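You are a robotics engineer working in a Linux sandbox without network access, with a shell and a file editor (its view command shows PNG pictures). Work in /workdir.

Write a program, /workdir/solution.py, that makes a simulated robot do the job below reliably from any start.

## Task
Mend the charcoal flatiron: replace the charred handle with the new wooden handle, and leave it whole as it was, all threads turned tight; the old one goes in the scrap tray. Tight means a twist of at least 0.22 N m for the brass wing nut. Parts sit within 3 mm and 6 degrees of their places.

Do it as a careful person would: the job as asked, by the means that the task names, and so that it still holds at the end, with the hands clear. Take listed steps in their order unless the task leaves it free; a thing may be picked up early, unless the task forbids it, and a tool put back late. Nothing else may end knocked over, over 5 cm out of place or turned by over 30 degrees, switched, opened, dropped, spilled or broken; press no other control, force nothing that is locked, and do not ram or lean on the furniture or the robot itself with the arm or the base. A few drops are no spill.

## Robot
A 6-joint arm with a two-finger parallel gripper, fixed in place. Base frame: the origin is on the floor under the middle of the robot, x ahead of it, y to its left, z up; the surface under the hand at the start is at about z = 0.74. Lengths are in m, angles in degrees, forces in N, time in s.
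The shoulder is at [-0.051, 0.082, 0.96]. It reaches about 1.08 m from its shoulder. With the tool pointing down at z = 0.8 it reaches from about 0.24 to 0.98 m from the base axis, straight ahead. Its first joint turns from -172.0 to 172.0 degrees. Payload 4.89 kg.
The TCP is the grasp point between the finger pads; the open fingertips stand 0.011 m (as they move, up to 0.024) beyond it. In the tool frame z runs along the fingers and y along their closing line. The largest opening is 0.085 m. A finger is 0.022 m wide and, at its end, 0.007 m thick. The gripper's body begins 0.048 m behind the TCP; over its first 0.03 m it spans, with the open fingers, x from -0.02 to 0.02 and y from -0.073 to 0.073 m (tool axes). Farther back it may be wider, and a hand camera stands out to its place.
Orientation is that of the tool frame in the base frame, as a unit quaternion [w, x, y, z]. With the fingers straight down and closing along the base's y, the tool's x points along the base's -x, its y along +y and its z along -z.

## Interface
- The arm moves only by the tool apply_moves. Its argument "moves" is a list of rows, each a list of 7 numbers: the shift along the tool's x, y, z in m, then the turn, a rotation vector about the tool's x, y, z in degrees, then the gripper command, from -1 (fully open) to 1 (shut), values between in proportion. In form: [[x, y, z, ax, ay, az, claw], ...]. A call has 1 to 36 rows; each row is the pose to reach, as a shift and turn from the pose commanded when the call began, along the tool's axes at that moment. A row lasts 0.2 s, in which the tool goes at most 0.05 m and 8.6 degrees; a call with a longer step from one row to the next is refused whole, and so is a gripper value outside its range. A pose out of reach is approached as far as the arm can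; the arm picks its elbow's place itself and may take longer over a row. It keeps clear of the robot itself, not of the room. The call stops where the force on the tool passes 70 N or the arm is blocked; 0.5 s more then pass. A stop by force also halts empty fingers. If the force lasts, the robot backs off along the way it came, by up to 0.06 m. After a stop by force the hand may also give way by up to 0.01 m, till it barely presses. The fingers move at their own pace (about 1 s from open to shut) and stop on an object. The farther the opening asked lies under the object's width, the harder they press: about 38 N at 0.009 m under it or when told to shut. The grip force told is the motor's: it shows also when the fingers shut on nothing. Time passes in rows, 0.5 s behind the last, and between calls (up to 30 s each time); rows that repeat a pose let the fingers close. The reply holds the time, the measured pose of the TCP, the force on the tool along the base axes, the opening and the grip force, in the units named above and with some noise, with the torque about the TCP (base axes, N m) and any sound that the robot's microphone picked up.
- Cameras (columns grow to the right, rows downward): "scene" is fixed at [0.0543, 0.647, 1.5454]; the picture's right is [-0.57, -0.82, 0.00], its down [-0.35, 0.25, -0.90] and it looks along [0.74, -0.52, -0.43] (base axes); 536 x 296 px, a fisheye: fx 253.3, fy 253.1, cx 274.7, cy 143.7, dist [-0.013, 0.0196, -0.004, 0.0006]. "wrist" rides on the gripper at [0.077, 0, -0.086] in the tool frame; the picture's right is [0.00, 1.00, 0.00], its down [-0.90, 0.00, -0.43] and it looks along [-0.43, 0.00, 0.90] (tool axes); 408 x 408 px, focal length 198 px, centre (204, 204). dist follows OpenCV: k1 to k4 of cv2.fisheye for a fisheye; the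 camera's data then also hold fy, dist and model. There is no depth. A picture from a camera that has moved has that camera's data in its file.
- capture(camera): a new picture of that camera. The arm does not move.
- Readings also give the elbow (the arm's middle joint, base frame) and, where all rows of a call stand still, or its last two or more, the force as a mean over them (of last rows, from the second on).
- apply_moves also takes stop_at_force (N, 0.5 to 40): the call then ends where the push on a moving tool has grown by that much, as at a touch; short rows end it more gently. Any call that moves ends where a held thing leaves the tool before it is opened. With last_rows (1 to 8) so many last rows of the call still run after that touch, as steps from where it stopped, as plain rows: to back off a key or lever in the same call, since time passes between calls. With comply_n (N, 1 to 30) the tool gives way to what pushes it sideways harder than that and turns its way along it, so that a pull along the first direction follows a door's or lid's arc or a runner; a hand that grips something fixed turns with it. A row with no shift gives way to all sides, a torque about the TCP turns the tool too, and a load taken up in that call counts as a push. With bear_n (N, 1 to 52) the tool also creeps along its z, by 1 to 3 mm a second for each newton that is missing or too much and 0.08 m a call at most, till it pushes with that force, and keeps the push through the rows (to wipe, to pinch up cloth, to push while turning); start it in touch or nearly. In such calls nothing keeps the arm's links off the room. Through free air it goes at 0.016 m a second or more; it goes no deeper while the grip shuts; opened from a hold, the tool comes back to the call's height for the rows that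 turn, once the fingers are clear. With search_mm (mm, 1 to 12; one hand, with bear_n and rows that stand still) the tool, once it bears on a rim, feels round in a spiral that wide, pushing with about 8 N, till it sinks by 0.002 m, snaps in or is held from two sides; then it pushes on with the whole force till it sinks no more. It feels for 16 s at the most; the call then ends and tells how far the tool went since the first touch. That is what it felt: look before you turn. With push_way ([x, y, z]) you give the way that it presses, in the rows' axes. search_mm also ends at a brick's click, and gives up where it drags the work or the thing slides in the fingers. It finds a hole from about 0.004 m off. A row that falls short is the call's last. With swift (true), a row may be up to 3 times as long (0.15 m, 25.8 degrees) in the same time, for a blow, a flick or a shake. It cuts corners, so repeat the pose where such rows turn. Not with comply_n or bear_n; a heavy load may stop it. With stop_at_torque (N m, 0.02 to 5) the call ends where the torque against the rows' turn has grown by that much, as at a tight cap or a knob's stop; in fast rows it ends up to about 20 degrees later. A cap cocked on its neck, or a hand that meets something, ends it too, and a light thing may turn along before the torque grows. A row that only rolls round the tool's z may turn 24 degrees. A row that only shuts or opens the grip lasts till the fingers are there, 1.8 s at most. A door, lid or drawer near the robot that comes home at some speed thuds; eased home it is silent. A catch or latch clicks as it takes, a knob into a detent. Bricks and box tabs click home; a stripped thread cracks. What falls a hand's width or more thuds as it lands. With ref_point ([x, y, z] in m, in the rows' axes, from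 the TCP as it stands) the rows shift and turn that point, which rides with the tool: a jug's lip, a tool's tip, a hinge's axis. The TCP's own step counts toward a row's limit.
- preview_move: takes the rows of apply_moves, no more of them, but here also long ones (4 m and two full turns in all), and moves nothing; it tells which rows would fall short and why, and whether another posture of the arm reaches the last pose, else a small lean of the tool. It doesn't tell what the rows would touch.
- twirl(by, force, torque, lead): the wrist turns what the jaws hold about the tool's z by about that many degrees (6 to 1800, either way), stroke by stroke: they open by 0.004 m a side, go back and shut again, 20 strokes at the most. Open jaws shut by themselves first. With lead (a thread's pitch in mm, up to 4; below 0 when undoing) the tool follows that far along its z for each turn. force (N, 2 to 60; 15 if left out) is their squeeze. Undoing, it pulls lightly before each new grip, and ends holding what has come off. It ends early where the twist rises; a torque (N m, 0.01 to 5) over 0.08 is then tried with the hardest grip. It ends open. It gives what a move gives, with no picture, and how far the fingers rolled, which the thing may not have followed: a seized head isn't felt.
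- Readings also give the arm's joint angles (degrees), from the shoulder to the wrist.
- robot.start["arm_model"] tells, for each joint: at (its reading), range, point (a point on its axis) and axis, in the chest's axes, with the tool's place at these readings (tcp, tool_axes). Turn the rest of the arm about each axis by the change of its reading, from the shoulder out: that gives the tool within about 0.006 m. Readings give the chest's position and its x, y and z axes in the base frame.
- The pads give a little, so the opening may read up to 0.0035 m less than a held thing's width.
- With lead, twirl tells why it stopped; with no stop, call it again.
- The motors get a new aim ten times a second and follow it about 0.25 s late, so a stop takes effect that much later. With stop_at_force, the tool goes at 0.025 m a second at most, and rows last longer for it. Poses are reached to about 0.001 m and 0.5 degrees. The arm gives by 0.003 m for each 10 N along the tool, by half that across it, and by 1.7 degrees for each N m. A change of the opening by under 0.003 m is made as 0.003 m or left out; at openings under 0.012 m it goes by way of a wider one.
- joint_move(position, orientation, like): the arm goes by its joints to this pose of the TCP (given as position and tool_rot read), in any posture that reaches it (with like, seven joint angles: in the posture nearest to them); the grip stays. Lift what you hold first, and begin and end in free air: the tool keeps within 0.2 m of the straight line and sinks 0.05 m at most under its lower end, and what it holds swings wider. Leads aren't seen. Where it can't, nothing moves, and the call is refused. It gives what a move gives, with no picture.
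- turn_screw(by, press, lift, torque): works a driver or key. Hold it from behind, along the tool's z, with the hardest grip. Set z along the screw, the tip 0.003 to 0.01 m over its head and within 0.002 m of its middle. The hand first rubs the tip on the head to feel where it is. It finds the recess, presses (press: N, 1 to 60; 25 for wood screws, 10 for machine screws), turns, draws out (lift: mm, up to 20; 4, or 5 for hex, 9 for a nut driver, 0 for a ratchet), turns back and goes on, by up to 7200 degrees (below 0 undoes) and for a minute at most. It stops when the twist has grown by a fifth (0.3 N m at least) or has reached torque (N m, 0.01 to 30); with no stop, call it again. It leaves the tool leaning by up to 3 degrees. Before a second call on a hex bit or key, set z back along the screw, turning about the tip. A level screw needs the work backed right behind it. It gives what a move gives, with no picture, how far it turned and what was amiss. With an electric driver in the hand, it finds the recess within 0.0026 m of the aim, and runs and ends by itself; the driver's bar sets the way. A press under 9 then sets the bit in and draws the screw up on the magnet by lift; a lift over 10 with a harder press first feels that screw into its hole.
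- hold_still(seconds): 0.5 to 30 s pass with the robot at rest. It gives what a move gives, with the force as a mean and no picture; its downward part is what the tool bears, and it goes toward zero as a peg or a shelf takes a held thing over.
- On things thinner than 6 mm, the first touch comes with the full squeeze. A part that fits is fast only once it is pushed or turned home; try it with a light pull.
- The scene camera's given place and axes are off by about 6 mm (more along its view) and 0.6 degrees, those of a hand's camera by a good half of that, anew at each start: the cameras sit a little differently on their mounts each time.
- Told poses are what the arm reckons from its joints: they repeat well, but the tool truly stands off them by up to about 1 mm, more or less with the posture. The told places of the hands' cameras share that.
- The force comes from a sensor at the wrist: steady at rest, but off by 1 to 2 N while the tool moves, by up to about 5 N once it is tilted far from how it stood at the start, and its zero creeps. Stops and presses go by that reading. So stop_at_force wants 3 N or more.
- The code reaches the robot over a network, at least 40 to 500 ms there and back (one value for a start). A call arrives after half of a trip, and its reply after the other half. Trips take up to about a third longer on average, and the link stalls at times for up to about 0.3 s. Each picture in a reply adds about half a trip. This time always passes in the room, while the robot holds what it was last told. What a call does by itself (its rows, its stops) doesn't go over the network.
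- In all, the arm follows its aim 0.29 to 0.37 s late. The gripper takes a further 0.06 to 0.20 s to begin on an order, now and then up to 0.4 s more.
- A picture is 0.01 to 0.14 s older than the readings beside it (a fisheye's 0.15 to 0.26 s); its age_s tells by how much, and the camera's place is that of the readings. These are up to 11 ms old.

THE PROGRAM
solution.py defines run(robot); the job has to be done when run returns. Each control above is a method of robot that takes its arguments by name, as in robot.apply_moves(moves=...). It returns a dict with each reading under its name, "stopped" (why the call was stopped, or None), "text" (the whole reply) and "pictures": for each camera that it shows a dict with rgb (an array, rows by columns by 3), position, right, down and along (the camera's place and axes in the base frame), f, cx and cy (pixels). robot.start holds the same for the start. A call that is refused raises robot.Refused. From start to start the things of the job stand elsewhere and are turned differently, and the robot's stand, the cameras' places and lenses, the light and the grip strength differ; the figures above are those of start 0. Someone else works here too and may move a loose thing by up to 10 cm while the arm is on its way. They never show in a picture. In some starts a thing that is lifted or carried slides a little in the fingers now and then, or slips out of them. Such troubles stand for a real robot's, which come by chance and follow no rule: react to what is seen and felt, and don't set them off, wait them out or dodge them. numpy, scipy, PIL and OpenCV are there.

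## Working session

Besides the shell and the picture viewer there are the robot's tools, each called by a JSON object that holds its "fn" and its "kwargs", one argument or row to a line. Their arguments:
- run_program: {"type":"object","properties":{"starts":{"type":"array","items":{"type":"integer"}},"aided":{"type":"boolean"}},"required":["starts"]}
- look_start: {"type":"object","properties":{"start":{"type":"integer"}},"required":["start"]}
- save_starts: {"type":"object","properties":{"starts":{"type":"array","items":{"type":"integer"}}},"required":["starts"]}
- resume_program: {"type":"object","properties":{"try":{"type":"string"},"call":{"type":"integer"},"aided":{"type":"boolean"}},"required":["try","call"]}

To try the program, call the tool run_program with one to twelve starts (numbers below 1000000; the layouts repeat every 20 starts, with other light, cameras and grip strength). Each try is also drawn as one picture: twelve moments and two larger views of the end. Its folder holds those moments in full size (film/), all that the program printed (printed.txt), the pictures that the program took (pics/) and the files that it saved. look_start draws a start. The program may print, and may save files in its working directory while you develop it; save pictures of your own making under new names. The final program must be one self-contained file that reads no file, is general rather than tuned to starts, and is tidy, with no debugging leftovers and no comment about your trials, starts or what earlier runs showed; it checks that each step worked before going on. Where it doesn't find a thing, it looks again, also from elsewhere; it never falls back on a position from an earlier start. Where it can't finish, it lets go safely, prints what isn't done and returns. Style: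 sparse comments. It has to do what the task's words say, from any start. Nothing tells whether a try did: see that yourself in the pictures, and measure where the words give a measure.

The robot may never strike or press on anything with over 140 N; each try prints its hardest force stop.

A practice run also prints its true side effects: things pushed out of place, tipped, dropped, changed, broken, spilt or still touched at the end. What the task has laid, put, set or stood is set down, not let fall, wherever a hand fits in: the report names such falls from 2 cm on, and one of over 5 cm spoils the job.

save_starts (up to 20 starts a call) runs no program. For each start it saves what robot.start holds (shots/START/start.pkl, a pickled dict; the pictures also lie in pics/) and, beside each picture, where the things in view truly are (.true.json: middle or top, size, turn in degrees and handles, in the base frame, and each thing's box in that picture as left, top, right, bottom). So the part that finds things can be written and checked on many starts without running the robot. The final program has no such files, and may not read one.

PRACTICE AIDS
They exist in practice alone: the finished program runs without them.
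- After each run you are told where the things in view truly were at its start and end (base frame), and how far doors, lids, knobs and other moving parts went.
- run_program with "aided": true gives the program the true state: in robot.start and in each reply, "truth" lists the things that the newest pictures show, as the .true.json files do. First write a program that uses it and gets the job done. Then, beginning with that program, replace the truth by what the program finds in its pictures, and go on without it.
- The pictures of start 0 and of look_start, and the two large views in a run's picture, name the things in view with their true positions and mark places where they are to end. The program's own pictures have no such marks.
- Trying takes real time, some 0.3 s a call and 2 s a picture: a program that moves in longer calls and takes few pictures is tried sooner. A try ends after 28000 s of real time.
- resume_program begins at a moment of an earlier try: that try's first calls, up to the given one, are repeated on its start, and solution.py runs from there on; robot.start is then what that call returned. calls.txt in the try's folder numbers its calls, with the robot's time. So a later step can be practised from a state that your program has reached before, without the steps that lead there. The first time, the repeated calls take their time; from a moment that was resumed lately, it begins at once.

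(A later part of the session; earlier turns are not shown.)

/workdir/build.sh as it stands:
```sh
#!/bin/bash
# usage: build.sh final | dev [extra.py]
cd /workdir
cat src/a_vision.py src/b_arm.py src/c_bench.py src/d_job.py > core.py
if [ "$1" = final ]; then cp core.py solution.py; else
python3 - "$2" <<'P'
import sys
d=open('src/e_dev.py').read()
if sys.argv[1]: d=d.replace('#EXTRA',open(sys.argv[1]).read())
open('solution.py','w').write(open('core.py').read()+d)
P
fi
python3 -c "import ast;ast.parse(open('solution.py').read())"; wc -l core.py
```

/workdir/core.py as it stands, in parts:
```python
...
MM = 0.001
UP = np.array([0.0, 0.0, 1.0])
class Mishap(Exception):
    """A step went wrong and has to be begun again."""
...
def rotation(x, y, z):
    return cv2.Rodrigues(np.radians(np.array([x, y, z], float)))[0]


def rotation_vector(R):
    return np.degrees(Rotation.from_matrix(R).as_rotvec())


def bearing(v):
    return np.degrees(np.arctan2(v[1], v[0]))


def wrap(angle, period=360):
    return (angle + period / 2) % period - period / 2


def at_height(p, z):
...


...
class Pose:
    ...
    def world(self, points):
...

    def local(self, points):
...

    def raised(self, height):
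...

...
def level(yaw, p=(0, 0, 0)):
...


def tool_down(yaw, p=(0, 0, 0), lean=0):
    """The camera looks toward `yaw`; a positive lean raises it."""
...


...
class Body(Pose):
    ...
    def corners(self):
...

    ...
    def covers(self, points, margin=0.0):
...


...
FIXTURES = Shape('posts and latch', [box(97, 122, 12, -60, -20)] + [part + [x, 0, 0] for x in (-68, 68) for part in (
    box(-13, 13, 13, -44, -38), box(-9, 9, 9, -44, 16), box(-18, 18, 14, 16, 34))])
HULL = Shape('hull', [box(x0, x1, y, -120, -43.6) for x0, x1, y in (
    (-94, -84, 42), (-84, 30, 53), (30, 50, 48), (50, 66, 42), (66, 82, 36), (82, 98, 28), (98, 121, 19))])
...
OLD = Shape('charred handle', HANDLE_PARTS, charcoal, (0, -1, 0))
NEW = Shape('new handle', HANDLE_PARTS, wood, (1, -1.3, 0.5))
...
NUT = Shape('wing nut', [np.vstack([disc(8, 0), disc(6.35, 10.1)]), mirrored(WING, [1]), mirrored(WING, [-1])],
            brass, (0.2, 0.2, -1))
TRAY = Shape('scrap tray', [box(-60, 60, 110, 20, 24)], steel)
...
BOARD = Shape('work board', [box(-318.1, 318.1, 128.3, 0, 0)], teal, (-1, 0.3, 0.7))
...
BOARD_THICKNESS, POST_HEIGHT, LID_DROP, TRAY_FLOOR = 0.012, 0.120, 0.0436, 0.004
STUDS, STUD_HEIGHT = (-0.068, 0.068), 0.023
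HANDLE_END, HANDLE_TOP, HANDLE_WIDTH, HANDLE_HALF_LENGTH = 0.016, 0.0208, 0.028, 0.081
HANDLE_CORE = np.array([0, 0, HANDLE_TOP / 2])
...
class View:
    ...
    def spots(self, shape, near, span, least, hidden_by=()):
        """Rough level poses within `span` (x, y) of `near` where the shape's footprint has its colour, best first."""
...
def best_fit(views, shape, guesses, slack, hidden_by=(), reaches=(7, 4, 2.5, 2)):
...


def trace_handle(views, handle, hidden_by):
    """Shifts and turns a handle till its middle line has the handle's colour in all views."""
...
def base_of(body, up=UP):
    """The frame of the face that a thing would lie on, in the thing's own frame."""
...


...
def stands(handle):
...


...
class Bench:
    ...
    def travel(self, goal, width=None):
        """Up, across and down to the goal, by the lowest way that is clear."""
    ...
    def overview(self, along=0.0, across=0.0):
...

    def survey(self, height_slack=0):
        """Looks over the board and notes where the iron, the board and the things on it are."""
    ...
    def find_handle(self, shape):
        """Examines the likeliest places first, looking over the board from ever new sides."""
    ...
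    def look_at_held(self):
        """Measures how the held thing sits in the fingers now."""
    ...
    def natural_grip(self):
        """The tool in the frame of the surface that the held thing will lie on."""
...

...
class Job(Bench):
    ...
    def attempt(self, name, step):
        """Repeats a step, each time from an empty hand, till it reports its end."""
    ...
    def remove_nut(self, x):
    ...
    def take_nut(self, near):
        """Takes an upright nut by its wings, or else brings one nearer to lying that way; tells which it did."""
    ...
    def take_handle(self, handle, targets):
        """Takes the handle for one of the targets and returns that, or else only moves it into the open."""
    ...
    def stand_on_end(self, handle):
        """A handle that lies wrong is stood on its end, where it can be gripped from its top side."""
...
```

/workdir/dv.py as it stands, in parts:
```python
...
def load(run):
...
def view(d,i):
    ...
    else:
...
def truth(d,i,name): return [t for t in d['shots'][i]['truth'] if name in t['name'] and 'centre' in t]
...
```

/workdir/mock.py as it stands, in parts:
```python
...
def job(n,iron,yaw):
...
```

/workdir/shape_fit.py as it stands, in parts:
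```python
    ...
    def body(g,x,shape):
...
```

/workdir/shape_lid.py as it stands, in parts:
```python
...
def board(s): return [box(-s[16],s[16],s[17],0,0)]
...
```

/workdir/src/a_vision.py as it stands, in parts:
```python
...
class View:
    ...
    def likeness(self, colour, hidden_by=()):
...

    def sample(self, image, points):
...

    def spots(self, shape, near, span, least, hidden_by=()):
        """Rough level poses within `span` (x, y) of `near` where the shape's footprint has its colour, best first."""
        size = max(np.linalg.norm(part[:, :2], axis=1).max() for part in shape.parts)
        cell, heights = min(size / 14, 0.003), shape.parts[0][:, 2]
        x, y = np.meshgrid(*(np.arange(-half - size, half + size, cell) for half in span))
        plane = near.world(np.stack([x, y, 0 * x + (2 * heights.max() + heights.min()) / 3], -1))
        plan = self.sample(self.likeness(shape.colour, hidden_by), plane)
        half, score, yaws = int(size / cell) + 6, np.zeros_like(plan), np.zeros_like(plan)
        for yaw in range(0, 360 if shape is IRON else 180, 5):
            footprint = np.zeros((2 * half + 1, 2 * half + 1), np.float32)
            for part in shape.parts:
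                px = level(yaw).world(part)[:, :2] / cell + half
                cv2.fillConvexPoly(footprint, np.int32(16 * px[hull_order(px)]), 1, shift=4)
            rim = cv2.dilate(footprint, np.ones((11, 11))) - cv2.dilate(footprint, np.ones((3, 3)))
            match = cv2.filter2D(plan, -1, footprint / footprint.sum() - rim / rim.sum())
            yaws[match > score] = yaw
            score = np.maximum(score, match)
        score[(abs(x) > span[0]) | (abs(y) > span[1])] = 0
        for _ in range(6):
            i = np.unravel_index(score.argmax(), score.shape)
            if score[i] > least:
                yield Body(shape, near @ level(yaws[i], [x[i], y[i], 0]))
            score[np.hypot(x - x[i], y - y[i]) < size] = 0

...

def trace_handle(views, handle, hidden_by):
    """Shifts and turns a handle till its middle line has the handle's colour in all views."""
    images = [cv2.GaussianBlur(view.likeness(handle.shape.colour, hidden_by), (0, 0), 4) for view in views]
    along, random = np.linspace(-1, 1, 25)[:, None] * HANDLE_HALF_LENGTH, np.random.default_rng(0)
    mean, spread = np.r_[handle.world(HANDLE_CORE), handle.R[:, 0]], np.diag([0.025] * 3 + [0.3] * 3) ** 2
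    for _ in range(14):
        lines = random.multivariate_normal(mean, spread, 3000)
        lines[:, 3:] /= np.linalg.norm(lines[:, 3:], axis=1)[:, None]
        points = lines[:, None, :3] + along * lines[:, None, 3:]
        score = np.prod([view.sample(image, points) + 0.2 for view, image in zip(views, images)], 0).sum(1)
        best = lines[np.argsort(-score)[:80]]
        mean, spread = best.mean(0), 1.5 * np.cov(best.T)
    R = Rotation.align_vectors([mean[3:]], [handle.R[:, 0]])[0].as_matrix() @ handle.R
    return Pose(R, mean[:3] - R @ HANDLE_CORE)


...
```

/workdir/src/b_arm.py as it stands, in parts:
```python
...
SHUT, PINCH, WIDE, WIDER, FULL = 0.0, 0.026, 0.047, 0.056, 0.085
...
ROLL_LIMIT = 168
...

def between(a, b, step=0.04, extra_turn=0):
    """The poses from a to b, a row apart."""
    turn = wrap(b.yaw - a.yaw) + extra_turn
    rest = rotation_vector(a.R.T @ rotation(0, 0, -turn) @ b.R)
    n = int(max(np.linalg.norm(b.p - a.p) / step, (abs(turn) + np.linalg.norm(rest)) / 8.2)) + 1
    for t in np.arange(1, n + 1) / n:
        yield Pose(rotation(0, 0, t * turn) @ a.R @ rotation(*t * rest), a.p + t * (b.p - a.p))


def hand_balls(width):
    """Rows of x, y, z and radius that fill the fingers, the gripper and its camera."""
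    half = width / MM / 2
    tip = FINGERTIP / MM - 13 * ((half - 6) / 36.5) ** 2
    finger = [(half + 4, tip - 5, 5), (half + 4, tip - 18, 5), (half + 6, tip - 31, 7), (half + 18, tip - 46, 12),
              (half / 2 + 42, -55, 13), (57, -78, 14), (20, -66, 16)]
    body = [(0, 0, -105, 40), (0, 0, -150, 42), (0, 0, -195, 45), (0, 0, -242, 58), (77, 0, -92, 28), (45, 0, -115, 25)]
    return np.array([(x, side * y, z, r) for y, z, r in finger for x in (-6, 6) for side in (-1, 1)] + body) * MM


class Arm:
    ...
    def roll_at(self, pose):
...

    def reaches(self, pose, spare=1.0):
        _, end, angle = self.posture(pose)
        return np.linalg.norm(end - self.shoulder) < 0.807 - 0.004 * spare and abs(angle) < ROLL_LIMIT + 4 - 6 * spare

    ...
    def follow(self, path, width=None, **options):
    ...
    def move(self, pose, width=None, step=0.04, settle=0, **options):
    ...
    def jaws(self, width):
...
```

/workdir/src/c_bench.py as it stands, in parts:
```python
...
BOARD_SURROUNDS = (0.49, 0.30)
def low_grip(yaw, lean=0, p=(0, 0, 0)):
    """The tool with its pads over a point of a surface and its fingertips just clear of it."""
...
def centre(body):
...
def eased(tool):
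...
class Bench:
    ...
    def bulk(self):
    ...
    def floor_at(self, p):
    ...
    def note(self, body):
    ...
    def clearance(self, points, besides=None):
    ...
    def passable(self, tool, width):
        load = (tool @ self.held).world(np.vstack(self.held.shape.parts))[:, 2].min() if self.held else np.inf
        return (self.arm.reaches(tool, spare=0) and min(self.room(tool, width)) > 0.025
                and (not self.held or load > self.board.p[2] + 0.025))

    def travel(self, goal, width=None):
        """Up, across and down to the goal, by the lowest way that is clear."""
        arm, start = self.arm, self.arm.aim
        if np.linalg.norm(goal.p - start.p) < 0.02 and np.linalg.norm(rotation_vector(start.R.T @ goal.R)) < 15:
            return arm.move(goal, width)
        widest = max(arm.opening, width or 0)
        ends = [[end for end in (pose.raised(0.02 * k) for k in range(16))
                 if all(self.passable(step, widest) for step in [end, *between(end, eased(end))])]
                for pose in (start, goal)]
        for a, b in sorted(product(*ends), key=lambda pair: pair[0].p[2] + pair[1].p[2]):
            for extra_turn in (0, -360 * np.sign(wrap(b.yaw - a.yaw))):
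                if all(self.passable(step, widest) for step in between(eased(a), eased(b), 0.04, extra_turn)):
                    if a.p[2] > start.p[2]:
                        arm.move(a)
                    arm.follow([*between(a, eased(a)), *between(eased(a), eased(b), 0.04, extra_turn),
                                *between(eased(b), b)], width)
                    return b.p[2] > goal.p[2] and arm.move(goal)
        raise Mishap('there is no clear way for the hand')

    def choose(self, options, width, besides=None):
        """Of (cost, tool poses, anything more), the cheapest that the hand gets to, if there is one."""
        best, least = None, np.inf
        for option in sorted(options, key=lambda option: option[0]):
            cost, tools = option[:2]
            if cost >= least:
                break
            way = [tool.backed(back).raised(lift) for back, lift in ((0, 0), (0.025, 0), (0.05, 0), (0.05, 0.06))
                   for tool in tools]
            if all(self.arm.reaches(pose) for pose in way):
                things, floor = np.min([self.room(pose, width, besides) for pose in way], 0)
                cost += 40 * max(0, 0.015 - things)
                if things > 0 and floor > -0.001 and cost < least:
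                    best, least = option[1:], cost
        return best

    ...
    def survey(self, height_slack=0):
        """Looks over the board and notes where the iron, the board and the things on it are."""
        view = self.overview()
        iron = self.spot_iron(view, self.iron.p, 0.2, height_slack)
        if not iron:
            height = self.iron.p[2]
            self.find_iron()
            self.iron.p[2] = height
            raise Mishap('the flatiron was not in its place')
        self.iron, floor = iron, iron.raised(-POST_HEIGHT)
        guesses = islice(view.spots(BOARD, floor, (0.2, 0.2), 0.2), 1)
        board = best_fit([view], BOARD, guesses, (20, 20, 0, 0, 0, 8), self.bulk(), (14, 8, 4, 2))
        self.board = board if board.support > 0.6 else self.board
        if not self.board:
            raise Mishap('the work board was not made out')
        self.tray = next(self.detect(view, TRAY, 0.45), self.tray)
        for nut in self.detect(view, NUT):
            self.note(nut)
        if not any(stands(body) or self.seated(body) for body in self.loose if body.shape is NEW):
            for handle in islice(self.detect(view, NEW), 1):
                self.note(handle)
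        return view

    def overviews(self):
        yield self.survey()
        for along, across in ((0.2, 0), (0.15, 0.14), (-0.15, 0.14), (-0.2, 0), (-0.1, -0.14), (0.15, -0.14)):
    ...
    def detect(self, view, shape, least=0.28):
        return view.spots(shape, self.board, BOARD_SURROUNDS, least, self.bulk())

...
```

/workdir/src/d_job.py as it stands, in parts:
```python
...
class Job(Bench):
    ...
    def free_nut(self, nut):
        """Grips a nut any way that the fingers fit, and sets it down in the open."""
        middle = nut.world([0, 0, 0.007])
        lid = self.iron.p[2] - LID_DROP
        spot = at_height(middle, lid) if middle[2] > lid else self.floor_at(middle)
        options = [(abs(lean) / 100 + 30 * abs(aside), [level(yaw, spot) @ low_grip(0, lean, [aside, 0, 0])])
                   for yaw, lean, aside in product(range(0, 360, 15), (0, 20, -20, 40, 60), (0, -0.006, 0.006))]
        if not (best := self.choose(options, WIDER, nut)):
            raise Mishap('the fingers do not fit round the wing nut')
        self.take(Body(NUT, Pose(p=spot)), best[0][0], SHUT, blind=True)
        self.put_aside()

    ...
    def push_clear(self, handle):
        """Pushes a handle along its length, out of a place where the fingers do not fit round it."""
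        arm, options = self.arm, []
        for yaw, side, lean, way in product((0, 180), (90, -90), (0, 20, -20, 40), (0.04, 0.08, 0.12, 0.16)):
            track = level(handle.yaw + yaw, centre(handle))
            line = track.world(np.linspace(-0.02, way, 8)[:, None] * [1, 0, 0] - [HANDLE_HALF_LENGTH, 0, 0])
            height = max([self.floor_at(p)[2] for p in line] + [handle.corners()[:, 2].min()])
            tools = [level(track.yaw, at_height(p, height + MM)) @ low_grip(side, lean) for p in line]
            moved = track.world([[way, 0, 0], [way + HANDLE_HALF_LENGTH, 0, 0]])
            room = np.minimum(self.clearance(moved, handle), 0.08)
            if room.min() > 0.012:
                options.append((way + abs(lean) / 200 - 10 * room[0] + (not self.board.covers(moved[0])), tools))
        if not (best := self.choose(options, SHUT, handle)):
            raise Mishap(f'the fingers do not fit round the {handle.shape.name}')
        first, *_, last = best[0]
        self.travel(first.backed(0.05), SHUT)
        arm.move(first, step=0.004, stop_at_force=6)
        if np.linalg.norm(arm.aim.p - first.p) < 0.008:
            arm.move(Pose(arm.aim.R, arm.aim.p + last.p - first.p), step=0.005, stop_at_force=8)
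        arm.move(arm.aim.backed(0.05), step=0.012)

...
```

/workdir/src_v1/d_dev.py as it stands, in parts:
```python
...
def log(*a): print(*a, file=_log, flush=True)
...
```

```bash
cd /workdir && python3 - <<'E'
s=open('src/c_bench.py').read()
a=s.index("        for a, b in sorted(product(*ends)"); b=s.index("    def choose(self")
s=s[:a]+'''        for a, b in sorted(product(*ends), key=lambda pair: pair[0].p[2] + pair[1].p[2]):
            for extra_turn, arch in product((0, -360 * np.sign(wrap(b.yaw - a.yaw))), (0, 0.7)):
                across = [*between(eased(a), eased(b), 0.035, extra_turn)]
                hump = arch * abs(a.p[2] - b.p[2]) / np.pi * np.sin(np.linspace(0, np.pi, len(across) + 1)[1:])
                across = [step.raised(height) for step, height in zip(across, hump)]
                if all(self.passable(step, widest) for step in across):
                    if a.p[2] > start.p[2]:
                        arm.move(a)
                    arm.follow([*between(a, eased(a)), *across, *between(eased(b), b)], width)
                    if b.p[2] > goal.p[2]:
                        arm.move(goal)
                    return
        raise Mishap('there is no clear way for the hand')

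'''+s[b:]
s=s.replace("between(eased(a), eased(b), 0.035, extra_turn)","between(eased(a), eased(b), 0.028, extra_turn)")
s=s.replace("                cost += 40 * max(0, 0.015 - things)\n","                cost += 40 * max(0, 0.015 - things) + 2 * (not all(self.arm.reaches(pose, 1, 0.03) for pose in way))\n")
s=s.replace("self.arm.reaches(tool, spare=0)","self.arm.reaches(tool, 0, 0)").replace("reaches(pose, 1, 0.03)","reaches(pose, 0.03)")
open('src/c_bench.py','w').write(s)
s=open('src/b_arm.py').read()
s=s.replace("def reaches(self, pose, spare=1.0):","def reaches(self, pose, spare=0.004, spare_roll=6):")
s=s.replace("< 0.807 - 0.004 * spare and abs(angle) < ROLL_LIMIT + 4 - 6 * spare","< 0.807 - spare and abs(angle) < ROLL_LIMIT + 4 - spare_roll")
open('src/b_arm.py','w').write(s)
s=open('src/d_job.py').read()
a=s.index("        for yaw, side, lean, way in product((0, 180), (90, -90)"); b=s.index("        if not (best := self.choose(options, SHUT, handle))")
s=s[:a]+'''        hands = [(abs(lean) / 200 + abs(tip) / 100 + 20 * abs(aside),
                  Pose(rotation(0, tip, 0), [0, aside, MM + abs(tip) / 8 * MM]) @ low_grip(side, lean))
                 for side, lean, tip, aside in product((90, -90), (0, 12, -12, 25), (0, -25, 25), (0, -0.007, 0.007))]
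        for yaw, way in product((0, 180), (0.04, 0.08, 0.12, 0.16)):
            track = level(handle.yaw + yaw, centre(handle))
            line = track.world([[x - HANDLE_HALF_LENGTH, 0, 0] for x in np.linspace(-0.024, way - 0.008, 5)])
            height = max([self.floor_at(p)[2] for p in line] + [handle.corners()[:, 2].min()])
            moved = track.world([[way, 0, 0], [way + HANDLE_HALF_LENGTH, 0, 0]])
            room = np.minimum(self.clearance(moved, handle), 0.08)
            if room.min() > 0.012:
                cost = way - 20 * room[0] + (not self.board.covers(moved[0]))
                options += [(cost + more, [level(track.yaw, at_height(p, height)) @ hand for p in line])
                            for more, hand in hands]
'''+s[b:]
s=s.replace("(0, 20, -20, 40, 60), (0, -0.006, 0.006))]","(0, 12, -12, -25, 30, 60), (0, -0.007, 0.007))]")
open('src/d_job.py','w').write(s)
E
./build.sh dev; timeout 550 python3 mock.py 2>&1 | sed "s/('cha', [^)]*), //; s/('win', [^)]*), //g" | cut -c1-130 | grep  "MISH\|beside\|tray\|Error\|line"; timeout 200 python3 mock.py 7 2>&1 | sed "s/('cha', [^)]*), //; s/('win', [^)]*), //g" | cut -c1-130 | grep -A32 "^7 overview"
```

```text
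1308 core.py
0 tray cpu 3.3 sim 0 MISHAP there is no clear way for the hand [('new', [250, 0, -120], 0), ('win', [78, 110, -120], 0)]
0 beside cpu 1.8 sim 20  [('new', [-10, 70, -120], 0)]
0 beside cpu 1.6 sim 23  [('new', [-10, -70, -120], 0)]
7 tray cpu 0.1 sim 13  [('new', [250, 0, -120], 0), ('cha', [-229, 5, -116], 0)]
7 beside cpu 0.8 sim 21  [('new', [-10, 70, -120], 0)]
7 beside cpu 2.5 sim 18  [('new', [-10, -70, -120], 0)]
7 wall cpu 0.5 sim 0 MISHAP the fingers do not fit round the wing nut [('new', [0, 0, 0], 0)]
7 heel cpu 0.4 sim 0 MISHAP the fingers do not fit round the wing nut [('new', [0, 0, 0], 0)]
5 tray cpu 1.4 sim 0 MISHAP there is no clear way for the hand [('new', [250, 0, -120], 0), ('win', [78, 110, -120], 0)]
5 beside cpu 1.1 sim 20  [('new', [-10, 70, -120], 0)]
5 beside cpu 1.7 sim 23  [('new', [-10, -70, -120], 0)]
5 wall cpu 0.4 sim 0 MISHAP the fingers do not fit round the wing nut [('new', [0, 0, 0], 0)]
6 tray cpu 0.1 sim 13  [('new', [250, 0, -120], 0), ('cha', [-229, 5, -116], 0)]
6 beside cpu 2.0 sim 23  [('new', [-10, 70, -120], 0)]
6 beside cpu 1.2 sim 23  [('new', [-10, -70, -120], 0)]
1 tray cpu 0.1 sim 13  [('new', [250, 0, -120], 0), ('cha', [-229, 5, -116], 0)]
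1 beside cpu 2.0 sim 20  [('new', [-10, 70, -120], 0)]
1 beside cpu 1.0 sim 23  [('new', [-10, -70, -120], 0)]
1 wall cpu 0.6 sim 0 MISHAP the fingers do not fit round the wing nut [('new', [0, 0, 0], 0)]
7 overview cpu 0.0 sim 4  [('new', [250, 0, -120], 0)]
    <module> 9 [544. 705. 942.] yaw 140 lean 0 j -93
    travel 2 [ 544.  705. 1002.] yaw 140 lean 0 j -93
    set_down 14 [301. 595. 816.] yaw 150 lean 0 j -94
    set_down 4 [301. 595. 810.] yaw 150 lean 0 j -94
    touch 1 [301. 595. 780.] yaw 150 lean 0 j -94
    let_go 1 [301. 595. 781.] yaw 150 lean 0 j -94
    set_down 3 [301. 595. 781.] yaw 150 lean 0 j -94
    let_go 5 [301. 595. 841.] yaw 150 lean 0 j -94
7 nut aside cpu 0.3 sim 11  [('new', [250, 0, -120], 0), ('win', [175, 110, -120], 0)]
    <module> 10 [408. 705. 982.] yaw 140 lean 0 j -86
    travel 2 [408. 705. 942.] yaw 140 lean 0 j -86
    travel 2 [408. 705. 982.] yaw 140 lean 0 j -86
    set_down 9 [398. 595. 836.] yaw 90 lean 0 j -41
    travel 1 [397. 595. 816.] yaw 90 lean 0 j -41
    set_down 4 [397. 595. 810.] yaw 90 lean 0 j -41
    touch 1 [397. 595. 780.] yaw 90 lean 0 j -41
    let_go 1 [397. 595. 781.] yaw 90 lean 0 j -41
    set_down 3 [397. 595. 781.] yaw 90 lean 0 j -41
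    let_go 5 [397. 595. 841.] yaw 90 lean 0 j -41
7 nut aside cpu 0.3 sim 11  [('new', [250, 0, -120], 0), ('win', [78, 110, -120], 0)]
    take 17 [ 449.  705. 1006.] yaw 0 lean 25 j 55
    travel 2 [449. 705. 946.] yaw 0 lean 25 j 55
    take 1 [451. 705. 941.] yaw 0 lean 25 j 55
    take 12 [470. 705. 900.] yaw 0 lean 25 j 54
    take_handle 3 [470. 705. 900.] yaw 0 lean 25 j 54
    lift 7 [470. 705. 930.] yaw 0 lean 25 j 54
7 take old cpu 0.1 sim 13  [('new', [250, 0, -120], 0), ('win', [78, 110, -120], 0)]
    travel 2 [470. 705. 990.] yaw 0 lean 25 j 54
    <lambda> 13 [705. 694. 894.] yaw 90 lean 25 j -54
    travel 1 [705. 694. 874.] yaw 90 lean 25 j -54
    set_down 4 [705. 694. 819.] yaw 90 lean 25 j -54
    set_down 4 [705. 694. 814.] yaw 90 lean 25 j -54
```

```bash
cd /workdir && cat > t4.py <<'E'
from mock import *
for n,iron,yaw in ((0,(.426,.655),180),(5,(.326,.755),180)):
    j,f=job(n,iron,yaw); j.loose=[Body(OLD,j.iron)]; j.overview(); f.verbose=True
    t=j.take_handle(Body(OLD,j.iron),[j.tray@level(y,TRAY_FLOOR*UP) for y in (90,-90)])
    g=(t@j.natural_grip()).raised(.09); print(g.p,wrap(g.yaw+180),j.arm.roll_at(g),[(j.passable(g.raised(.02*k),.028),np.round(j.room(g.raised(.02*k),.028),3)) for k in range(8)])
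E
python3 t4.py
```

```text
    take 15 [409. 655. 948.] yaw -180 lean 15 j -125
    take 1 [410. 655. 943.] yaw -180 lean 15 j -125
    take 12 [422. 655. 900.] yaw -180 lean 15 j -126
    take_handle 3 [422. 655. 900.] yaw -180 lean 15 j -126
    lift 7 [422. 655. 930.] yaw -180 lean 15 j -126
[0.655      0.64611771 0.87402923] -90.0 126.18857420627073 [(np.True_, array([0.073, 0.098])), (np.True_, array([0.09 , 0.118])), (np.True_, array([0.099, 0.138])), (np.True_, array([0.109, 0.158])), (np.True_, array([0.119, 0.178])), (np.True_, array([0.129, 0.198])), (np.True_, array([0.138, 0.218])), (np.True_, array([0.148, 0.238]))]
    take 15 [309. 755. 948.] yaw -180 lean 15 j -114
    take 1 [310. 755. 943.] yaw -180 lean 15 j -115
    take 12 [322. 755. 900.] yaw -180 lean 15 j -115
    take_handle 3 [322. 755. 900.] yaw -180 lean 15 j -115
    lift 7 [322. 755. 930.] yaw -180 lean 15 j -115
[0.555      0.74611771 0.87402923] -90.0 136.0011777137581 [(np.True_, array([0.073, 0.098])), (np.True_, array([0.09 , 0.118])), (np.True_, array([0.099, 0.138])), (np.True_, array([0.109, 0.158])), (np.True_, array([0.119, 0.178])), (np.True_, array([0.129, 0.198])), (np.True_, array([0.138, 0.218])), (np.True_, array([0.148, 0.238]))]
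```

```bash
cd /workdir && python3 - <<'E'
s=open('src/b_arm.py').read()
a=s.index("def between("); b=s.index("def hand_balls")
s=s[:a]+'''def between(a, b, step=0.04, extra_turn=0, bow=np.zeros(3)):
    """The poses from a to b, a row apart, on a line that bends out by `bow`."""
    turn = wrap(b.yaw - a.yaw) + extra_turn
    rest = rotation_vector(a.R.T @ rotation(0, 0, -turn) @ b.R)
    length = np.linalg.norm(b.p - a.p) + np.pi * np.linalg.norm(bow)
    n = int(max(length / step, (abs(turn) + np.linalg.norm(rest)) / 8.2)) + 1
    for t in np.arange(1, n + 1) / n:
        yield Pose(rotation(0, 0, t * turn) @ a.R @ rotation(*t * rest),
                   a.p + t * (b.p - a.p) + np.sin(np.pi * t) * bow)


'''+s[b:]
open('src/b_arm.py','w').write(s)
s=open('src/c_bench.py').read()
a=s.index("        for a, b in sorted(product(*ends)"); b=s.index("                    if a.p[2] > start.p[2]:")
s=s[:a]+'''        inward = level(bearing(arm.shoulder - (start.p + goal.p) / 2)).R[:, 0]
        bows = (0 * UP, 0.04 * UP, 0.04 * UP + 0.15 * inward)
        for a, b in sorted(product(*ends), key=lambda pair: pair[0].p[2] + pair[1].p[2]):
            for extra_turn, bow in product((0, -360 * np.sign(wrap(b.yaw - a.yaw))), bows):
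                across = [*between(eased(a), eased(b), 0.04, extra_turn, bow)]
                if all(self.passable(step, widest) for step in across):
'''+s[b:]
s=s.replace('''                cost += 40 * max(0, 0.015 - things) + 2 * (not all(self.arm.reaches(pose, 0.03) for pose in way))
''','''                stretched = not all(self.arm.reaches(pose, 0.03) for pose in way)
                cost += 40 * max(0, 0.015 - things) + stretched + np.ptp([self.arm.roll_at(t) for t in tools]) / 400
''')
open('src/c_bench.py','w').write(s)
E
./build.sh dev; timeout 550 python3 mock.py 2>&1 | sed "s/('cha', [^)]*), //; s/('win', [^)]*), //g" | cut -c1-130 | grep  "MISH\|tray\|Error\|line"; cat > t5.py <<'E'
from dv import *
import time
for r in ('014_start6','014_start3','014_start18','014_start15','014_start16','014_start8'):
    d=load(r); ir=iron(d)
    idx=[i for i,s in enumerate(d['shots']) if 'fit_new' in s['tag'] and 'examine' in s['tag']][:2]
    if not idx: continue
    vs=[view(d,i) for i in idx]; T=truth(d,idx[0],'new')[0]
    g=Body(NEW,level(T['yaw']+12,np.add(T['centre'],[.02,-.015,0.0])))
    t=time.time(); p=trace_handle(vs,g,[]); print(r,np.round((p.world(HANDLE_CORE)-T['centre'])*1000,1),round(p.yaw,1),round(p.tilt,1),T['yaw'],T['tilt'],round(time.time()-t,2))
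    v=view(d,7); B=Body(BOARD,Pose(ir.R,ir.p-[0,0,.12])); bulk=[Body(HULL,ir),Body(FIXTURES,ir)]
    t=time.time(); b=next(v.spots(BOARD,B,(.2,.2),.2)); b=best_fit([v],BOARD,[b],(20,20,0,0,0,8),bulk,(14,8,4,2))
    print('  ',round(b.support,2),[(sh.name[:4],[np.round(ir.local(x.p)[:2]*1000).tolist() for x in v.spots(sh,b,BOARD_SURROUNDS,l,bulk)]) for sh,l in((TRAY,.45),(NUT,.28),(NEW,.28),(OLD,.28))],round(time.time()-t,1))
E
python3 t5.py
```

```text
1311 core.py
0 tray cpu 0.1 sim 12  [('new', [250, 0, -120], 0), ('cha', [-229, 5, -116], 0)]
7 tray cpu 0.0 sim 12  [('new', [250, 0, -120], 0), ('cha', [-229, 5, -116], 0)]
7 wall cpu 0.5 sim 0 MISHAP the fingers do not fit round the wing nut [('new', [0, 0, 0], 0)]
7 heel cpu 0.4 sim 0 MISHAP the fingers do not fit round the wing nut [('new', [0, 0, 0], 0)]
5 tray cpu 0.1 sim 12  [('new', [250, 0, -120], 0), ('cha', [-229, 5, -116], 0)]
5 wall cpu 0.5 sim 0 MISHAP the fingers do not fit round the wing nut [('new', [0, 0, 0], 0)]
6 tray cpu 0.1 sim 12  [('new', [250, 0, -120], 0), ('cha', [-229, 5, -116], 0)]
1 tray cpu 0.1 sim 12  [('new', [250, 0, -120], 0), ('cha', [-229, 5, -116], 0)]
1 wall cpu 0.6 sim 0 MISHAP the fingers do not fit round the wing nut [('new', [0, 0, 0], 0)]
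014_start6 [  25.3  -14.  -131.1] 53.8 57.9 36.0 0 0.09
   0.97 [('scra', [[-229.0, 5.0]]), ('wing', []), ('new ', [[253.0, 42.0], [205.0, 108.0], [307.0, -21.0]]), ('char', [[-287.0, 37.0]])] 1.5
014_start3 [ -47.9  -29.9 -121. ] -116.4 65.5 -125.0 0 0.08
   0.95 [('scra', [[-231.0, 6.0]]), ('wing', [[220.0, -144.0]]), ('new ', [[260.0, -101.0], [308.0, -36.0], [211.0, -167.0]]), ('char', [[-289.0, 32.0], [-283.0, -52.0], [-211.0, -95.0]])] 1.3
014_start18 [  10.4   53.  -195.4] 56.9 85.4 124.0 0 0.08
   0.97 [('scra', [[-229.0, 2.0]]), ('wing', []), ('new ', [[265.0, 21.0], [217.0, 87.0], [313.0, -46.0]]), ('char', [[-251.0, -95.0], [-290.0, 34.0]])] 1.3
014_start15 [   3.8   51.7 -118. ] 91.4 81.1 112.0 0 0.08
   0.98 [('scra', [[-232.0, 6.0]]), ('wing', []), ('new ', [[229.0, -44.0], [154.0, -77.0], [304.0, -11.0]]), ('char', [[-287.0, 38.0]])] 1.3
014_start16 [  58.2  -28.8 -189.4] -173.3 82.7 115.0 0 0.08
   0.97 [('scra', [[-231.0, 11.0]]), ('wing', []), ('new ', [[311.0, 41.0], [386.0, 74.0], [236.0, 8.0]]), ('char', [[-286.0, 37.0], [-289.0, -53.0]])] 1.3
014_start8 [ 64.5  30.4 -74.9] 30.7 54.6 39.0 11 0.07
   0.94 [('scra', [[-229.0, 5.0]]), ('wing', []), ('new ', [[316.0, -34.0]]), ('char', [[-287.0, 38.0], [-290.0, -52.0]])] 1.5
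```

```bash
cd /workdir && python3 - <<'E'
s=open('src/a_vision.py').read()
s=s.replace("score[np.hypot(x - x[i], y - y[i]) < size] = 0","score[np.hypot(x - x[i], y - y[i]) < 1.4 * size] = 0")
a=s.index("def trace_handle"); b=s.index("        best = lines[")
s=s[:a]+'''def trace_handle(views, handle, hidden_by):
    """Shifts and turns a handle till its middle line has its colour in all views, from end to end and no farther."""
    images = [cv2.GaussianBlur(view.likeness(handle.shape.colour, hidden_by), (0, 0), 3) for view in views]
    along, random = np.linspace(-1.35, 1.35, 37), np.random.default_rng(0)
    weights = np.where(abs(along) < 1, 1, -2)
    mean, spread = np.r_[handle.world(HANDLE_CORE), handle.R[:, 0]], np.diag([0.025] * 3 + [0.3] * 3) ** 2
    for _ in range(14):
        lines = random.multivariate_normal(mean, spread, 3000)
        lines[:, 3:] /= np.linalg.norm(lines[:, 3:], axis=1)[:, None]
        points = lines[:, None, :3] + HANDLE_HALF_LENGTH * along[:, None] * lines[:, None, 3:]
        score = sum(view.sample(image, points) @ weights for view, image in zip(views, images))
'''+s[b:]
open('src/a_vision.py','w').write(s)
s=open('src/c_bench.py').read()
s=s.replace('''        for nut in self.detect(view, NUT):
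            self.note(nut)
        if not any(stands''','''        if not any(stands''').replace('''                self.note(handle)
        return view
''','''                self.note(handle)
        for nut in self.detect(view, NUT):
            self.note(nut)
        return view
''').replace('''        return view.spots(shape, self.board, BOARD_SURROUNDS, least, self.bulk())''','''        handles = [body for body in self.loose if body.shape is NEW and shape is NUT]
        return view.spots(shape, self.board, BOARD_SURROUNDS, least, self.bulk() + handles)''')
open('src/c_bench.py','w').write(s)
E
./build.sh dev; python3 t5.py | grep start
```

```text
1313 core.py
014_start6 [ 2.3 11.4 17.8] 30.7 19.5 36.0 0 0.22
014_start3 [ 7.2  1.  11.9] -123.4 10.2 -125.0 0 0.12
014_start18 [-4.8  1.5  9.5] 121.5 9.3 124.0 0 0.11
014_start15 [-4.7  2.   7.7] 110.4 8.2 112.0 0 0.14
014_start16 [-2.5 -5.6 11. ] 116.6 8.4 115.0 0 0.13
014_start8 [-1.   4.7  0.6] 37.8 1.3 39.0 11 0.13
```

```bash
cd /workdir && cat > x_drop.py <<'E'
def drop(job, rng, xs, ys):
    arm = job.arm
    for _ in range(50):
        p = job.iron.world([rng.uniform(*xs), rng.uniform(*ys), 0.095])
        tool = tool_down(rng.uniform(0, 360) if rng.random() < .5 else job.iron.yaw + rng.choice([0, 180]), p, rng.uniform(-15, 15)) @ Pose(rotation(rng.uniform(-12, 12), 0, 0))
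        if arm.reaches(tool, 0.03): break
    job.travel(tool); job.held = None; arm.jaws(0.06); log('==== DROP', np.round(job.iron.local(p) * 1000))
def main(job):
    seed = int(job.arm.robot.start['pictures']['wrist']['rgb'].sum()); rng = np.random.default_rng(seed)
    job.attempt('find', job.find_iron); job.attempt('cal', job.calibrate)
    def hstep():
        h = job.find_handle(NEW)
        if not stands(h) and base_of(h).tilt > 45: job.stand_on_end(h); return False
        if not job.take_handle(h, [job.iron @ level(a, [0.25, 0, -0.05]) for a in (0, 180)]): return False
        log('==== GOT HANDLE', job.arm.opening); drop(job, rng, (0.05, 0.25), (-0.07, 0.07)); return True
    def nstep():
        job.survey()
        if not job.take_nut(job.iron.p): return False
        job.look_at_held(); log('==== GOT NUT', job.arm.opening); drop(job, rng, (0.0, 0.22), (-0.07, 0.07)); return True
    def timed(step):
        def f():
            if job.arm.reading['t'] > 620: raise SystemError('time')
            return step()
        return f
    print('mode', 'handle' if seed % 2 else 'nut')
    if seed % 2 == 0: job.attempt('rm', lambda: job.remove_nut(STUDS[1]))
    with suppress(SystemError):
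        while job.attempt('test', timed(hstep if seed % 2 else nstep)): print('ok', job.arm.reading['t'])
E
./build.sh dev x_drop.py
```

```text
1313 core.py
```

{"fn": "run_program", "kwargs": {
  "starts": [1,2,4,6,7,9,10,12,15,17],
  "aided": true
}}

```text
start 1: the program ran to its end; ended at 622 s after 326 calls; force stops 0; side effects: ci handle was dropped, not set down; picture: runs/015_start1/film.png
truly, at the start (base frame, m): new wooden handle middle [0.143, -0.736, 0.762], turned -45.0 degrees; charred handle middle [0.376, -0.645, 0.882], turned 0.0 degrees; scrap top [0.605, -0.65, 0.756], turned 0.0 degrees
truly, at the end (base frame, m): new wooden handle middle [0.176, -0.555, 0.833], turned -101.0 degrees; brass wing nut middle [0.308, -0.645, 0.897], turned 0.0 degrees; charred handle middle [0.376, -0.645, 0.882], turned 0.0 degrees; scrap top [0.605, -0.65, 0.756], turned 0.0 degrees; charcoal flatiron middle [0.362, -0.645, 0.823], turned 0.0 degrees; teal work board middle [0.37, -0.655, 0.746], turned 0.0 degrees; winder bed middle [0.22, -0.445, 0.59], turned 0.0 degrees; beige work board middle [0.22, -0.44, 0.557], turned 0.0 degrees
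mode handle
ok 84.7
ok 128.0
ok 172.7
ok 216.1
While test: the new handle has moved
While test: the new handle has moved
While test: the new handle has moved
While test: the new handle has moved
While test: the new handle has moved
While test: the new handle has moved
While test: the new handle has moved
While test: the new handle has moved
While test: the new handle has moved
While test: the new handle has moved
t 622.5

start 2: the program ran to its end; ended at 654 s after 311 calls; force stops 0; side effects: none; picture: runs/015_start2/film.png
truly, at the start (base frame, m): new wooden handle middle [0.099, 0.731, 0.762], turned -7.0 degrees; brass wing nut middle [0.308, 0.655, 0.897], turned 0.0 degrees; brass wing nut middle [0.444, 0.655, 0.897], turned 0.0 degrees; charred handle middle [0.376, 0.655, 0.882], turned 0.0 degrees; scrap top [0.605, 0.65, 0.756], turned 0.0 degrees
truly, at the end (base frame, m): new wooden handle middle [0.099, 0.731, 0.762], turned -6.0 degrees; brass wing nut middle [0.199, 0.545, 0.761], turned 23.0 degrees; charred handle middle [0.376, 0.655, 0.882], turned 0.0 degrees; scrap top [0.605, 0.65, 0.756], turned 0.0 degrees; charcoal flatiron middle [0.363, 0.655, 0.823], turned 0.0 degrees; teal work board middle [0.37, 0.645, 0.746], turned 0.0 degrees; scrap tray middle [0.605, 0.65, 0.764], turned 0.0 degrees; form column middle [0.22, 0.443, 0.403], turned 0.0 degrees
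mode nut
While test: stopped in row 6: the held thing left the tool; the commanded pose is now the measured one
ok 261.8
While test: the held thing slipped out
ok 395.9
While test: the held thing slipped out
t 654.3

start 4: the program ran to its end; ended at 665 s after 421 calls; force stops 0; side effects: none; picture: runs/015_start4/film.png
truly, at the start (base frame, m): new wooden handle middle [0.145, 0.592, 0.762], turned 1.0 degrees; brass wing nut middle [0.358, 0.655, 0.897], turned 0.0 degrees; brass wing nut middle [0.494, 0.655, 0.897], turned 0.0 degrees; charred handle middle [0.426, 0.655, 0.882], turned 0.0 degrees; scrap top [0.655, 0.65, 0.756], turned 0.0 degrees
truly, at the end (base frame, m): new wooden handle middle [0.129, 0.542, 0.833], turned 64.0 degrees; brass wing nut middle [0.358, 0.655, 0.897], turned 0.0 degrees; brass wing nut middle [0.494, 0.655, 0.897], turned 0.0 degrees; charred handle middle [0.426, 0.655, 0.882], turned 0.0 degrees; scrap top [0.655, 0.65, 0.756], turned 0.0 degrees; charcoal flatiron middle [0.413, 0.655, 0.823], turned 0.0 degrees; teal work board middle [0.42, 0.645, 0.746], turned 0.0 degrees
mode handle
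ok 78.3
While test: the arm fell short
While test: the arm fell short
While test: the arm fell short
While test: the arm fell short
While test: the arm fell short
While test: the arm fell short
While test: the arm fell short
While test: the arm fell short
t 665.0

start 6: the program ran to its end; ended at 640 s after 310 calls; force stops 0; side effects: none; picture: runs/015_start6/film.png
truly, at the start (base frame, m): new wooden handle middle [0.688, 0.116, 0.762], turned 36.0 degrees; brass wing nut middle [0.645, 0.308, 0.897], turned 90.0 degrees; brass wing nut middle [0.645, 0.444, 0.897], turned 90.0 degrees; charred handle middle [0.645, 0.376, 0.882], turned 90.0 degrees; scrap top [0.65, 0.605, 0.756], turned 90.0 degrees
truly, at the end (base frame, m): new wooden handle middle [0.688, 0.116, 0.762], turned 36.0 degrees; brass wing nut middle [0.535, 0.181, 0.759], turned 38.0 degrees; brass wing nut middle [0.645, 0.444, 0.897], turned 90.0 degrees; charred handle middle [0.645, 0.376, 0.882], turned 90.0 degrees; scrap top [0.65, 0.605, 0.756], turned 90.0 degrees; charcoal flatiron middle [0.645, 0.363, 0.823], turned 90.0 degrees; teal work board middle [0.655, 0.37, 0.746], turned 90.0 degrees; scrap tray middle [0.65, 0.605, 0.764], turned 90.0 degrees
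mode nut
ok 245.9
While test: stopped in row 3: the force on the tool changed by as much as was asked; the commanded pose now lies on the row's line, as far along as the tool got
While test: stopped in row 3: the force on the tool changed by as much as was asked; the commanded pose now lies on the row's line, as far along as the tool got
While test: stopped in row 3: the held thing left the tool; the commanded pose is now the measured one
While test: the fingers missed the wing nut
While test: the wing nut has moved
While test: the wing nut has moved
While test: the wing nut has moved
While test: the wing nut has moved
While test: the wing nut has moved
t 639.8

start 7: the program ran to its end; ended at 553 s after 326 calls; force stops 0; side effects: ci handle was dropped, not set down; picture: runs/015_start7/film.png
truly, at the start (base frame, m): new wooden handle middle [0.297, 0.609, 0.762], turned 76.0 degrees; brass wing nut middle [0.408, 0.705, 0.897], turned 0.0 degrees; brass wing nut middle [0.544, 0.705, 0.897], turned 0.0 degrees; charred handle middle [0.476, 0.705, 0.882], turned 0.0 degrees; scrap top [0.705, 0.7, 0.756], turned 0.0 degrees
truly, at the end (base frame, m): new wooden handle middle [0.372, 0.789, 0.766], turned -157.0 degrees; brass wing nut middle [0.408, 0.705, 0.897], turned 0.0 degrees; brass wing nut middle [0.544, 0.705, 0.897], turned 0.0 degrees; charred handle middle [0.476, 0.705, 0.882], turned 0.0 degrees; scrap top [0.705, 0.7, 0.756], turned 0.0 degrees; charcoal flatiron middle [0.463, 0.705, 0.823], turned 0.0 degrees; teal work board middle [0.47, 0.695, 0.746], turned 0.0 degrees
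mode handle
ok 87.1
ok 136.7
While test: stopped in row 7: the held thing left the tool; the commanded pose is now the measured one
ok 337.4
ok 378.1
ok 415.4
While test: the flatiron was not in its place
While test: the flatiron was not in its place
While test: the flatiron was not in its place
While test: the flatiron was not in its place
While test: the flatiron was not in its place
While test: the flatiron was not in its place
While test: the flatiron was not in its place
While test: the flatiron was not in its place
While test: the flatiron was not in its place
While test: the flatiron was not in its place
t 552.6

start 9: the program ran to its end; ended at 622 s after 320 calls; force stops 0; side effects: none; picture: runs/015_start9/film.png
truly, at the start (base frame, m): new wooden handle middle [0.03, 0.737, 0.762], turned 137.0 degrees; brass wing nut middle [0.258, 0.705, 0.897], turned 0.0 degrees; brass wing nut middle [0.394, 0.705, 0.897], turned 0.0 degrees; charred handle middle [0.326, 0.705, 0.882], turned 0.0 degrees; scrap top [0.555, 0.7, 0.756], turned 0.0 degrees
truly, at the end (base frame, m): new wooden handle middle [0.103, 0.626, 0.833], turned 81.0 degrees; brass wing nut middle [0.258, 0.705, 0.897], turned 0.0 degrees; charred handle middle [0.326, 0.705, 0.882], turned 0.0 degrees; scrap top [0.555, 0.7, 0.756], turned 0.0 degrees; charcoal flatiron middle [0.313, 0.705, 0.823], turned 0.0 degrees; teal work board middle [0.32, 0.695, 0.746], turned 0.0 degrees
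mode handle
ok 93.7
ok 142.3
While test: the new handle has moved
While test: the new handle is not in sight
While test: the new handle is not in sight
While test: the new handle has moved
t 622.3

start 10: the program ran to its end; ended at 629 s after 304 calls; force stops 0; side effects: ci handle was dropped, not set down; picture: runs/015_start10/film.png
truly, at the start (base frame, m): new wooden handle middle [0.156, 0.701, 0.762], turned -55.0 degrees; brass wing nut middle [0.358, 0.655, 0.897], turned 0.0 degrees; brass wing nut middle [0.494, 0.655, 0.897], turned 0.0 degrees; charred handle middle [0.426, 0.655, 0.882], turned 0.0 degrees; scrap top [0.655, 0.65, 0.756], turned 0.0 degrees
truly, at the end (base frame, m): new wooden handle middle [0.279, 0.651, 0.766], turned -31.0 degrees; brass wing nut middle [0.358, 0.655, 0.897], turned 0.0 degrees; brass wing nut middle [0.494, 0.655, 0.897], turned 0.0 degrees; charred handle middle [0.426, 0.655, 0.882], turned 0.0 degrees; scrap top [0.655, 0.65, 0.756], turned 0.0 degrees; charcoal flatiron middle [0.413, 0.655, 0.823], turned 0.0 degrees; teal work board middle [0.42, 0.645, 0.746], turned 0.0 degrees; scrap tray middle [0.655, 0.65, 0.764], turned 0.0 degrees
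mode handle
ok 85.0
While test: the new handle has moved
ok 168.9
While test: stopped in row 15: the held thing left the tool; the commanded pose is now the measured one
While test: the held thing touched too early
While test: stopped in row 10: the held thing left the tool; the commanded pose is now the measured one
ok 437.4
While test: the fingers do not fit round the new handle
While test: the fingers do not fit round the new handle
While test: the fingers do not fit round the new handle
While test: the fingers do not fit round the new handle
While test: the fingers do not fit round the new handle
While test: the fingers do not fit round the new handle
t 628.5

start 12: the program ran to its end; ended at 657 s after 319 calls; force stops 0; side effects: ci handle was dropped, not set down; picture: runs/015_start12/film.png
truly, at the start (base frame, m): new wooden handle middle [0.189, 0.608, 0.762], turned -44.0 degrees; brass wing nut middle [0.408, 0.655, 0.897], turned 0.0 degrees; brass wing nut middle [0.544, 0.655, 0.897], turned 0.0 degrees; charred handle middle [0.476, 0.655, 0.882], turned 0.0 degrees; scrap top [0.705, 0.65, 0.756], turned 0.0 degrees
truly, at the end (base frame, m): new wooden handle middle [0.228, 0.577, 0.833], turned 76.0 degrees; brass wing nut middle [0.544, 0.655, 0.897], turned 0.0 degrees; charred handle middle [0.476, 0.655, 0.882], turned 0.0 degrees; scrap top [0.705, 0.65, 0.756], turned 0.0 degrees; charcoal flatiron middle [0.463, 0.655, 0.823], turned 0.0 degrees; teal work board middle [0.47, 0.645, 0.746], turned 0.0 degrees
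mode handle
ok 81.7
ok 122.5
ok 165.3
ok 222.4
ok 435.0
While test: the new handle has moved
While test: the new handle has moved
While test: the new handle has moved
t 657.0

start 15: the program ran to its end; ended at 684 s after 329 calls; force stops 0; side effects: ci handle was dropped, not set down; picture: runs/015_start15/film.png
truly, at the start (base frame, m): new wooden handle middle [0.601, 0.046, 0.762], turned 112.0 degrees; brass wing nut middle [0.645, 0.208, 0.897], turned 90.0 degrees; charred handle middle [0.645, 0.276, 0.882], turned 90.0 degrees; scrap top [0.65, 0.505, 0.756], turned 90.0 degrees; charcoal flatiron middle [0.645, 0.262, 0.823], turned 90.0 degrees; teal work board middle [0.655, 0.27, 0.746], turned 90.0 degrees
truly, at the end (base frame, m): new wooden handle middle [0.499, 0.106, 0.754], turned -89.0 degrees; brass wing nut middle [0.645, 0.208, 0.897], turned 90.0 degrees; brass wing nut middle [0.645, 0.344, 0.897], turned 90.0 degrees; charred handle middle [0.645, 0.276, 0.882], turned 90.0 degrees; scrap top [0.65, 0.505, 0.756], turned 90.0 degrees; charcoal flatiron middle [0.645, 0.262, 0.823], turned 90.0 degrees; teal work board middle [0.655, 0.27, 0.746], turned 90.0 degrees
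mode handle
ok 100.6
ok 143.8
ok 300.7
While test: the new handle has moved
While test: the arm fell short
ok 497.7
ok 552.2
While test: the new handle is not in sight
While test: the new handle is not in sight
t 683.9

start 17: the program ran to its end; ended at 658 s after 312 calls; force stops 0; side effects: none; picture: runs/015_start17/film.png
truly, at the start (base frame, m): new wooden handle middle [0.037, 0.662, 0.762], turned 102.0 degrees; brass wing nut middle [0.208, 0.705, 0.897], turned 0.0 degrees; brass wing nut middle [0.344, 0.705, 0.897], turned 0.0 degrees; charred handle middle [0.276, 0.705, 0.882], turned 0.0 degrees; scrap top [0.505, 0.7, 0.756], turned 0.0 degrees; charcoal flatiron middle [0.262, 0.705, 0.823], turned 0.0 degrees
truly, at the end (base frame, m): new wooden handle middle [0.037, 0.662, 0.762], turned 102.0 degrees; brass wing nut middle [0.107, 0.795, 0.759], turned 110.0 degrees; charred handle middle [0.276, 0.705, 0.882], turned 0.0 degrees; scrap top [0.505, 0.7, 0.756], turned 0.0 degrees; charcoal flatiron middle [0.263, 0.705, 0.823], turned 0.0 degrees; teal work board middle [0.27, 0.695, 0.746], turned 0.0 degrees; scrap tray middle [0.505, 0.7, 0.764], turned 0.0 degrees
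mode nut
ok 234.8
While test: the fingers missed the wing nut
ok 570.1
t 657.8
```

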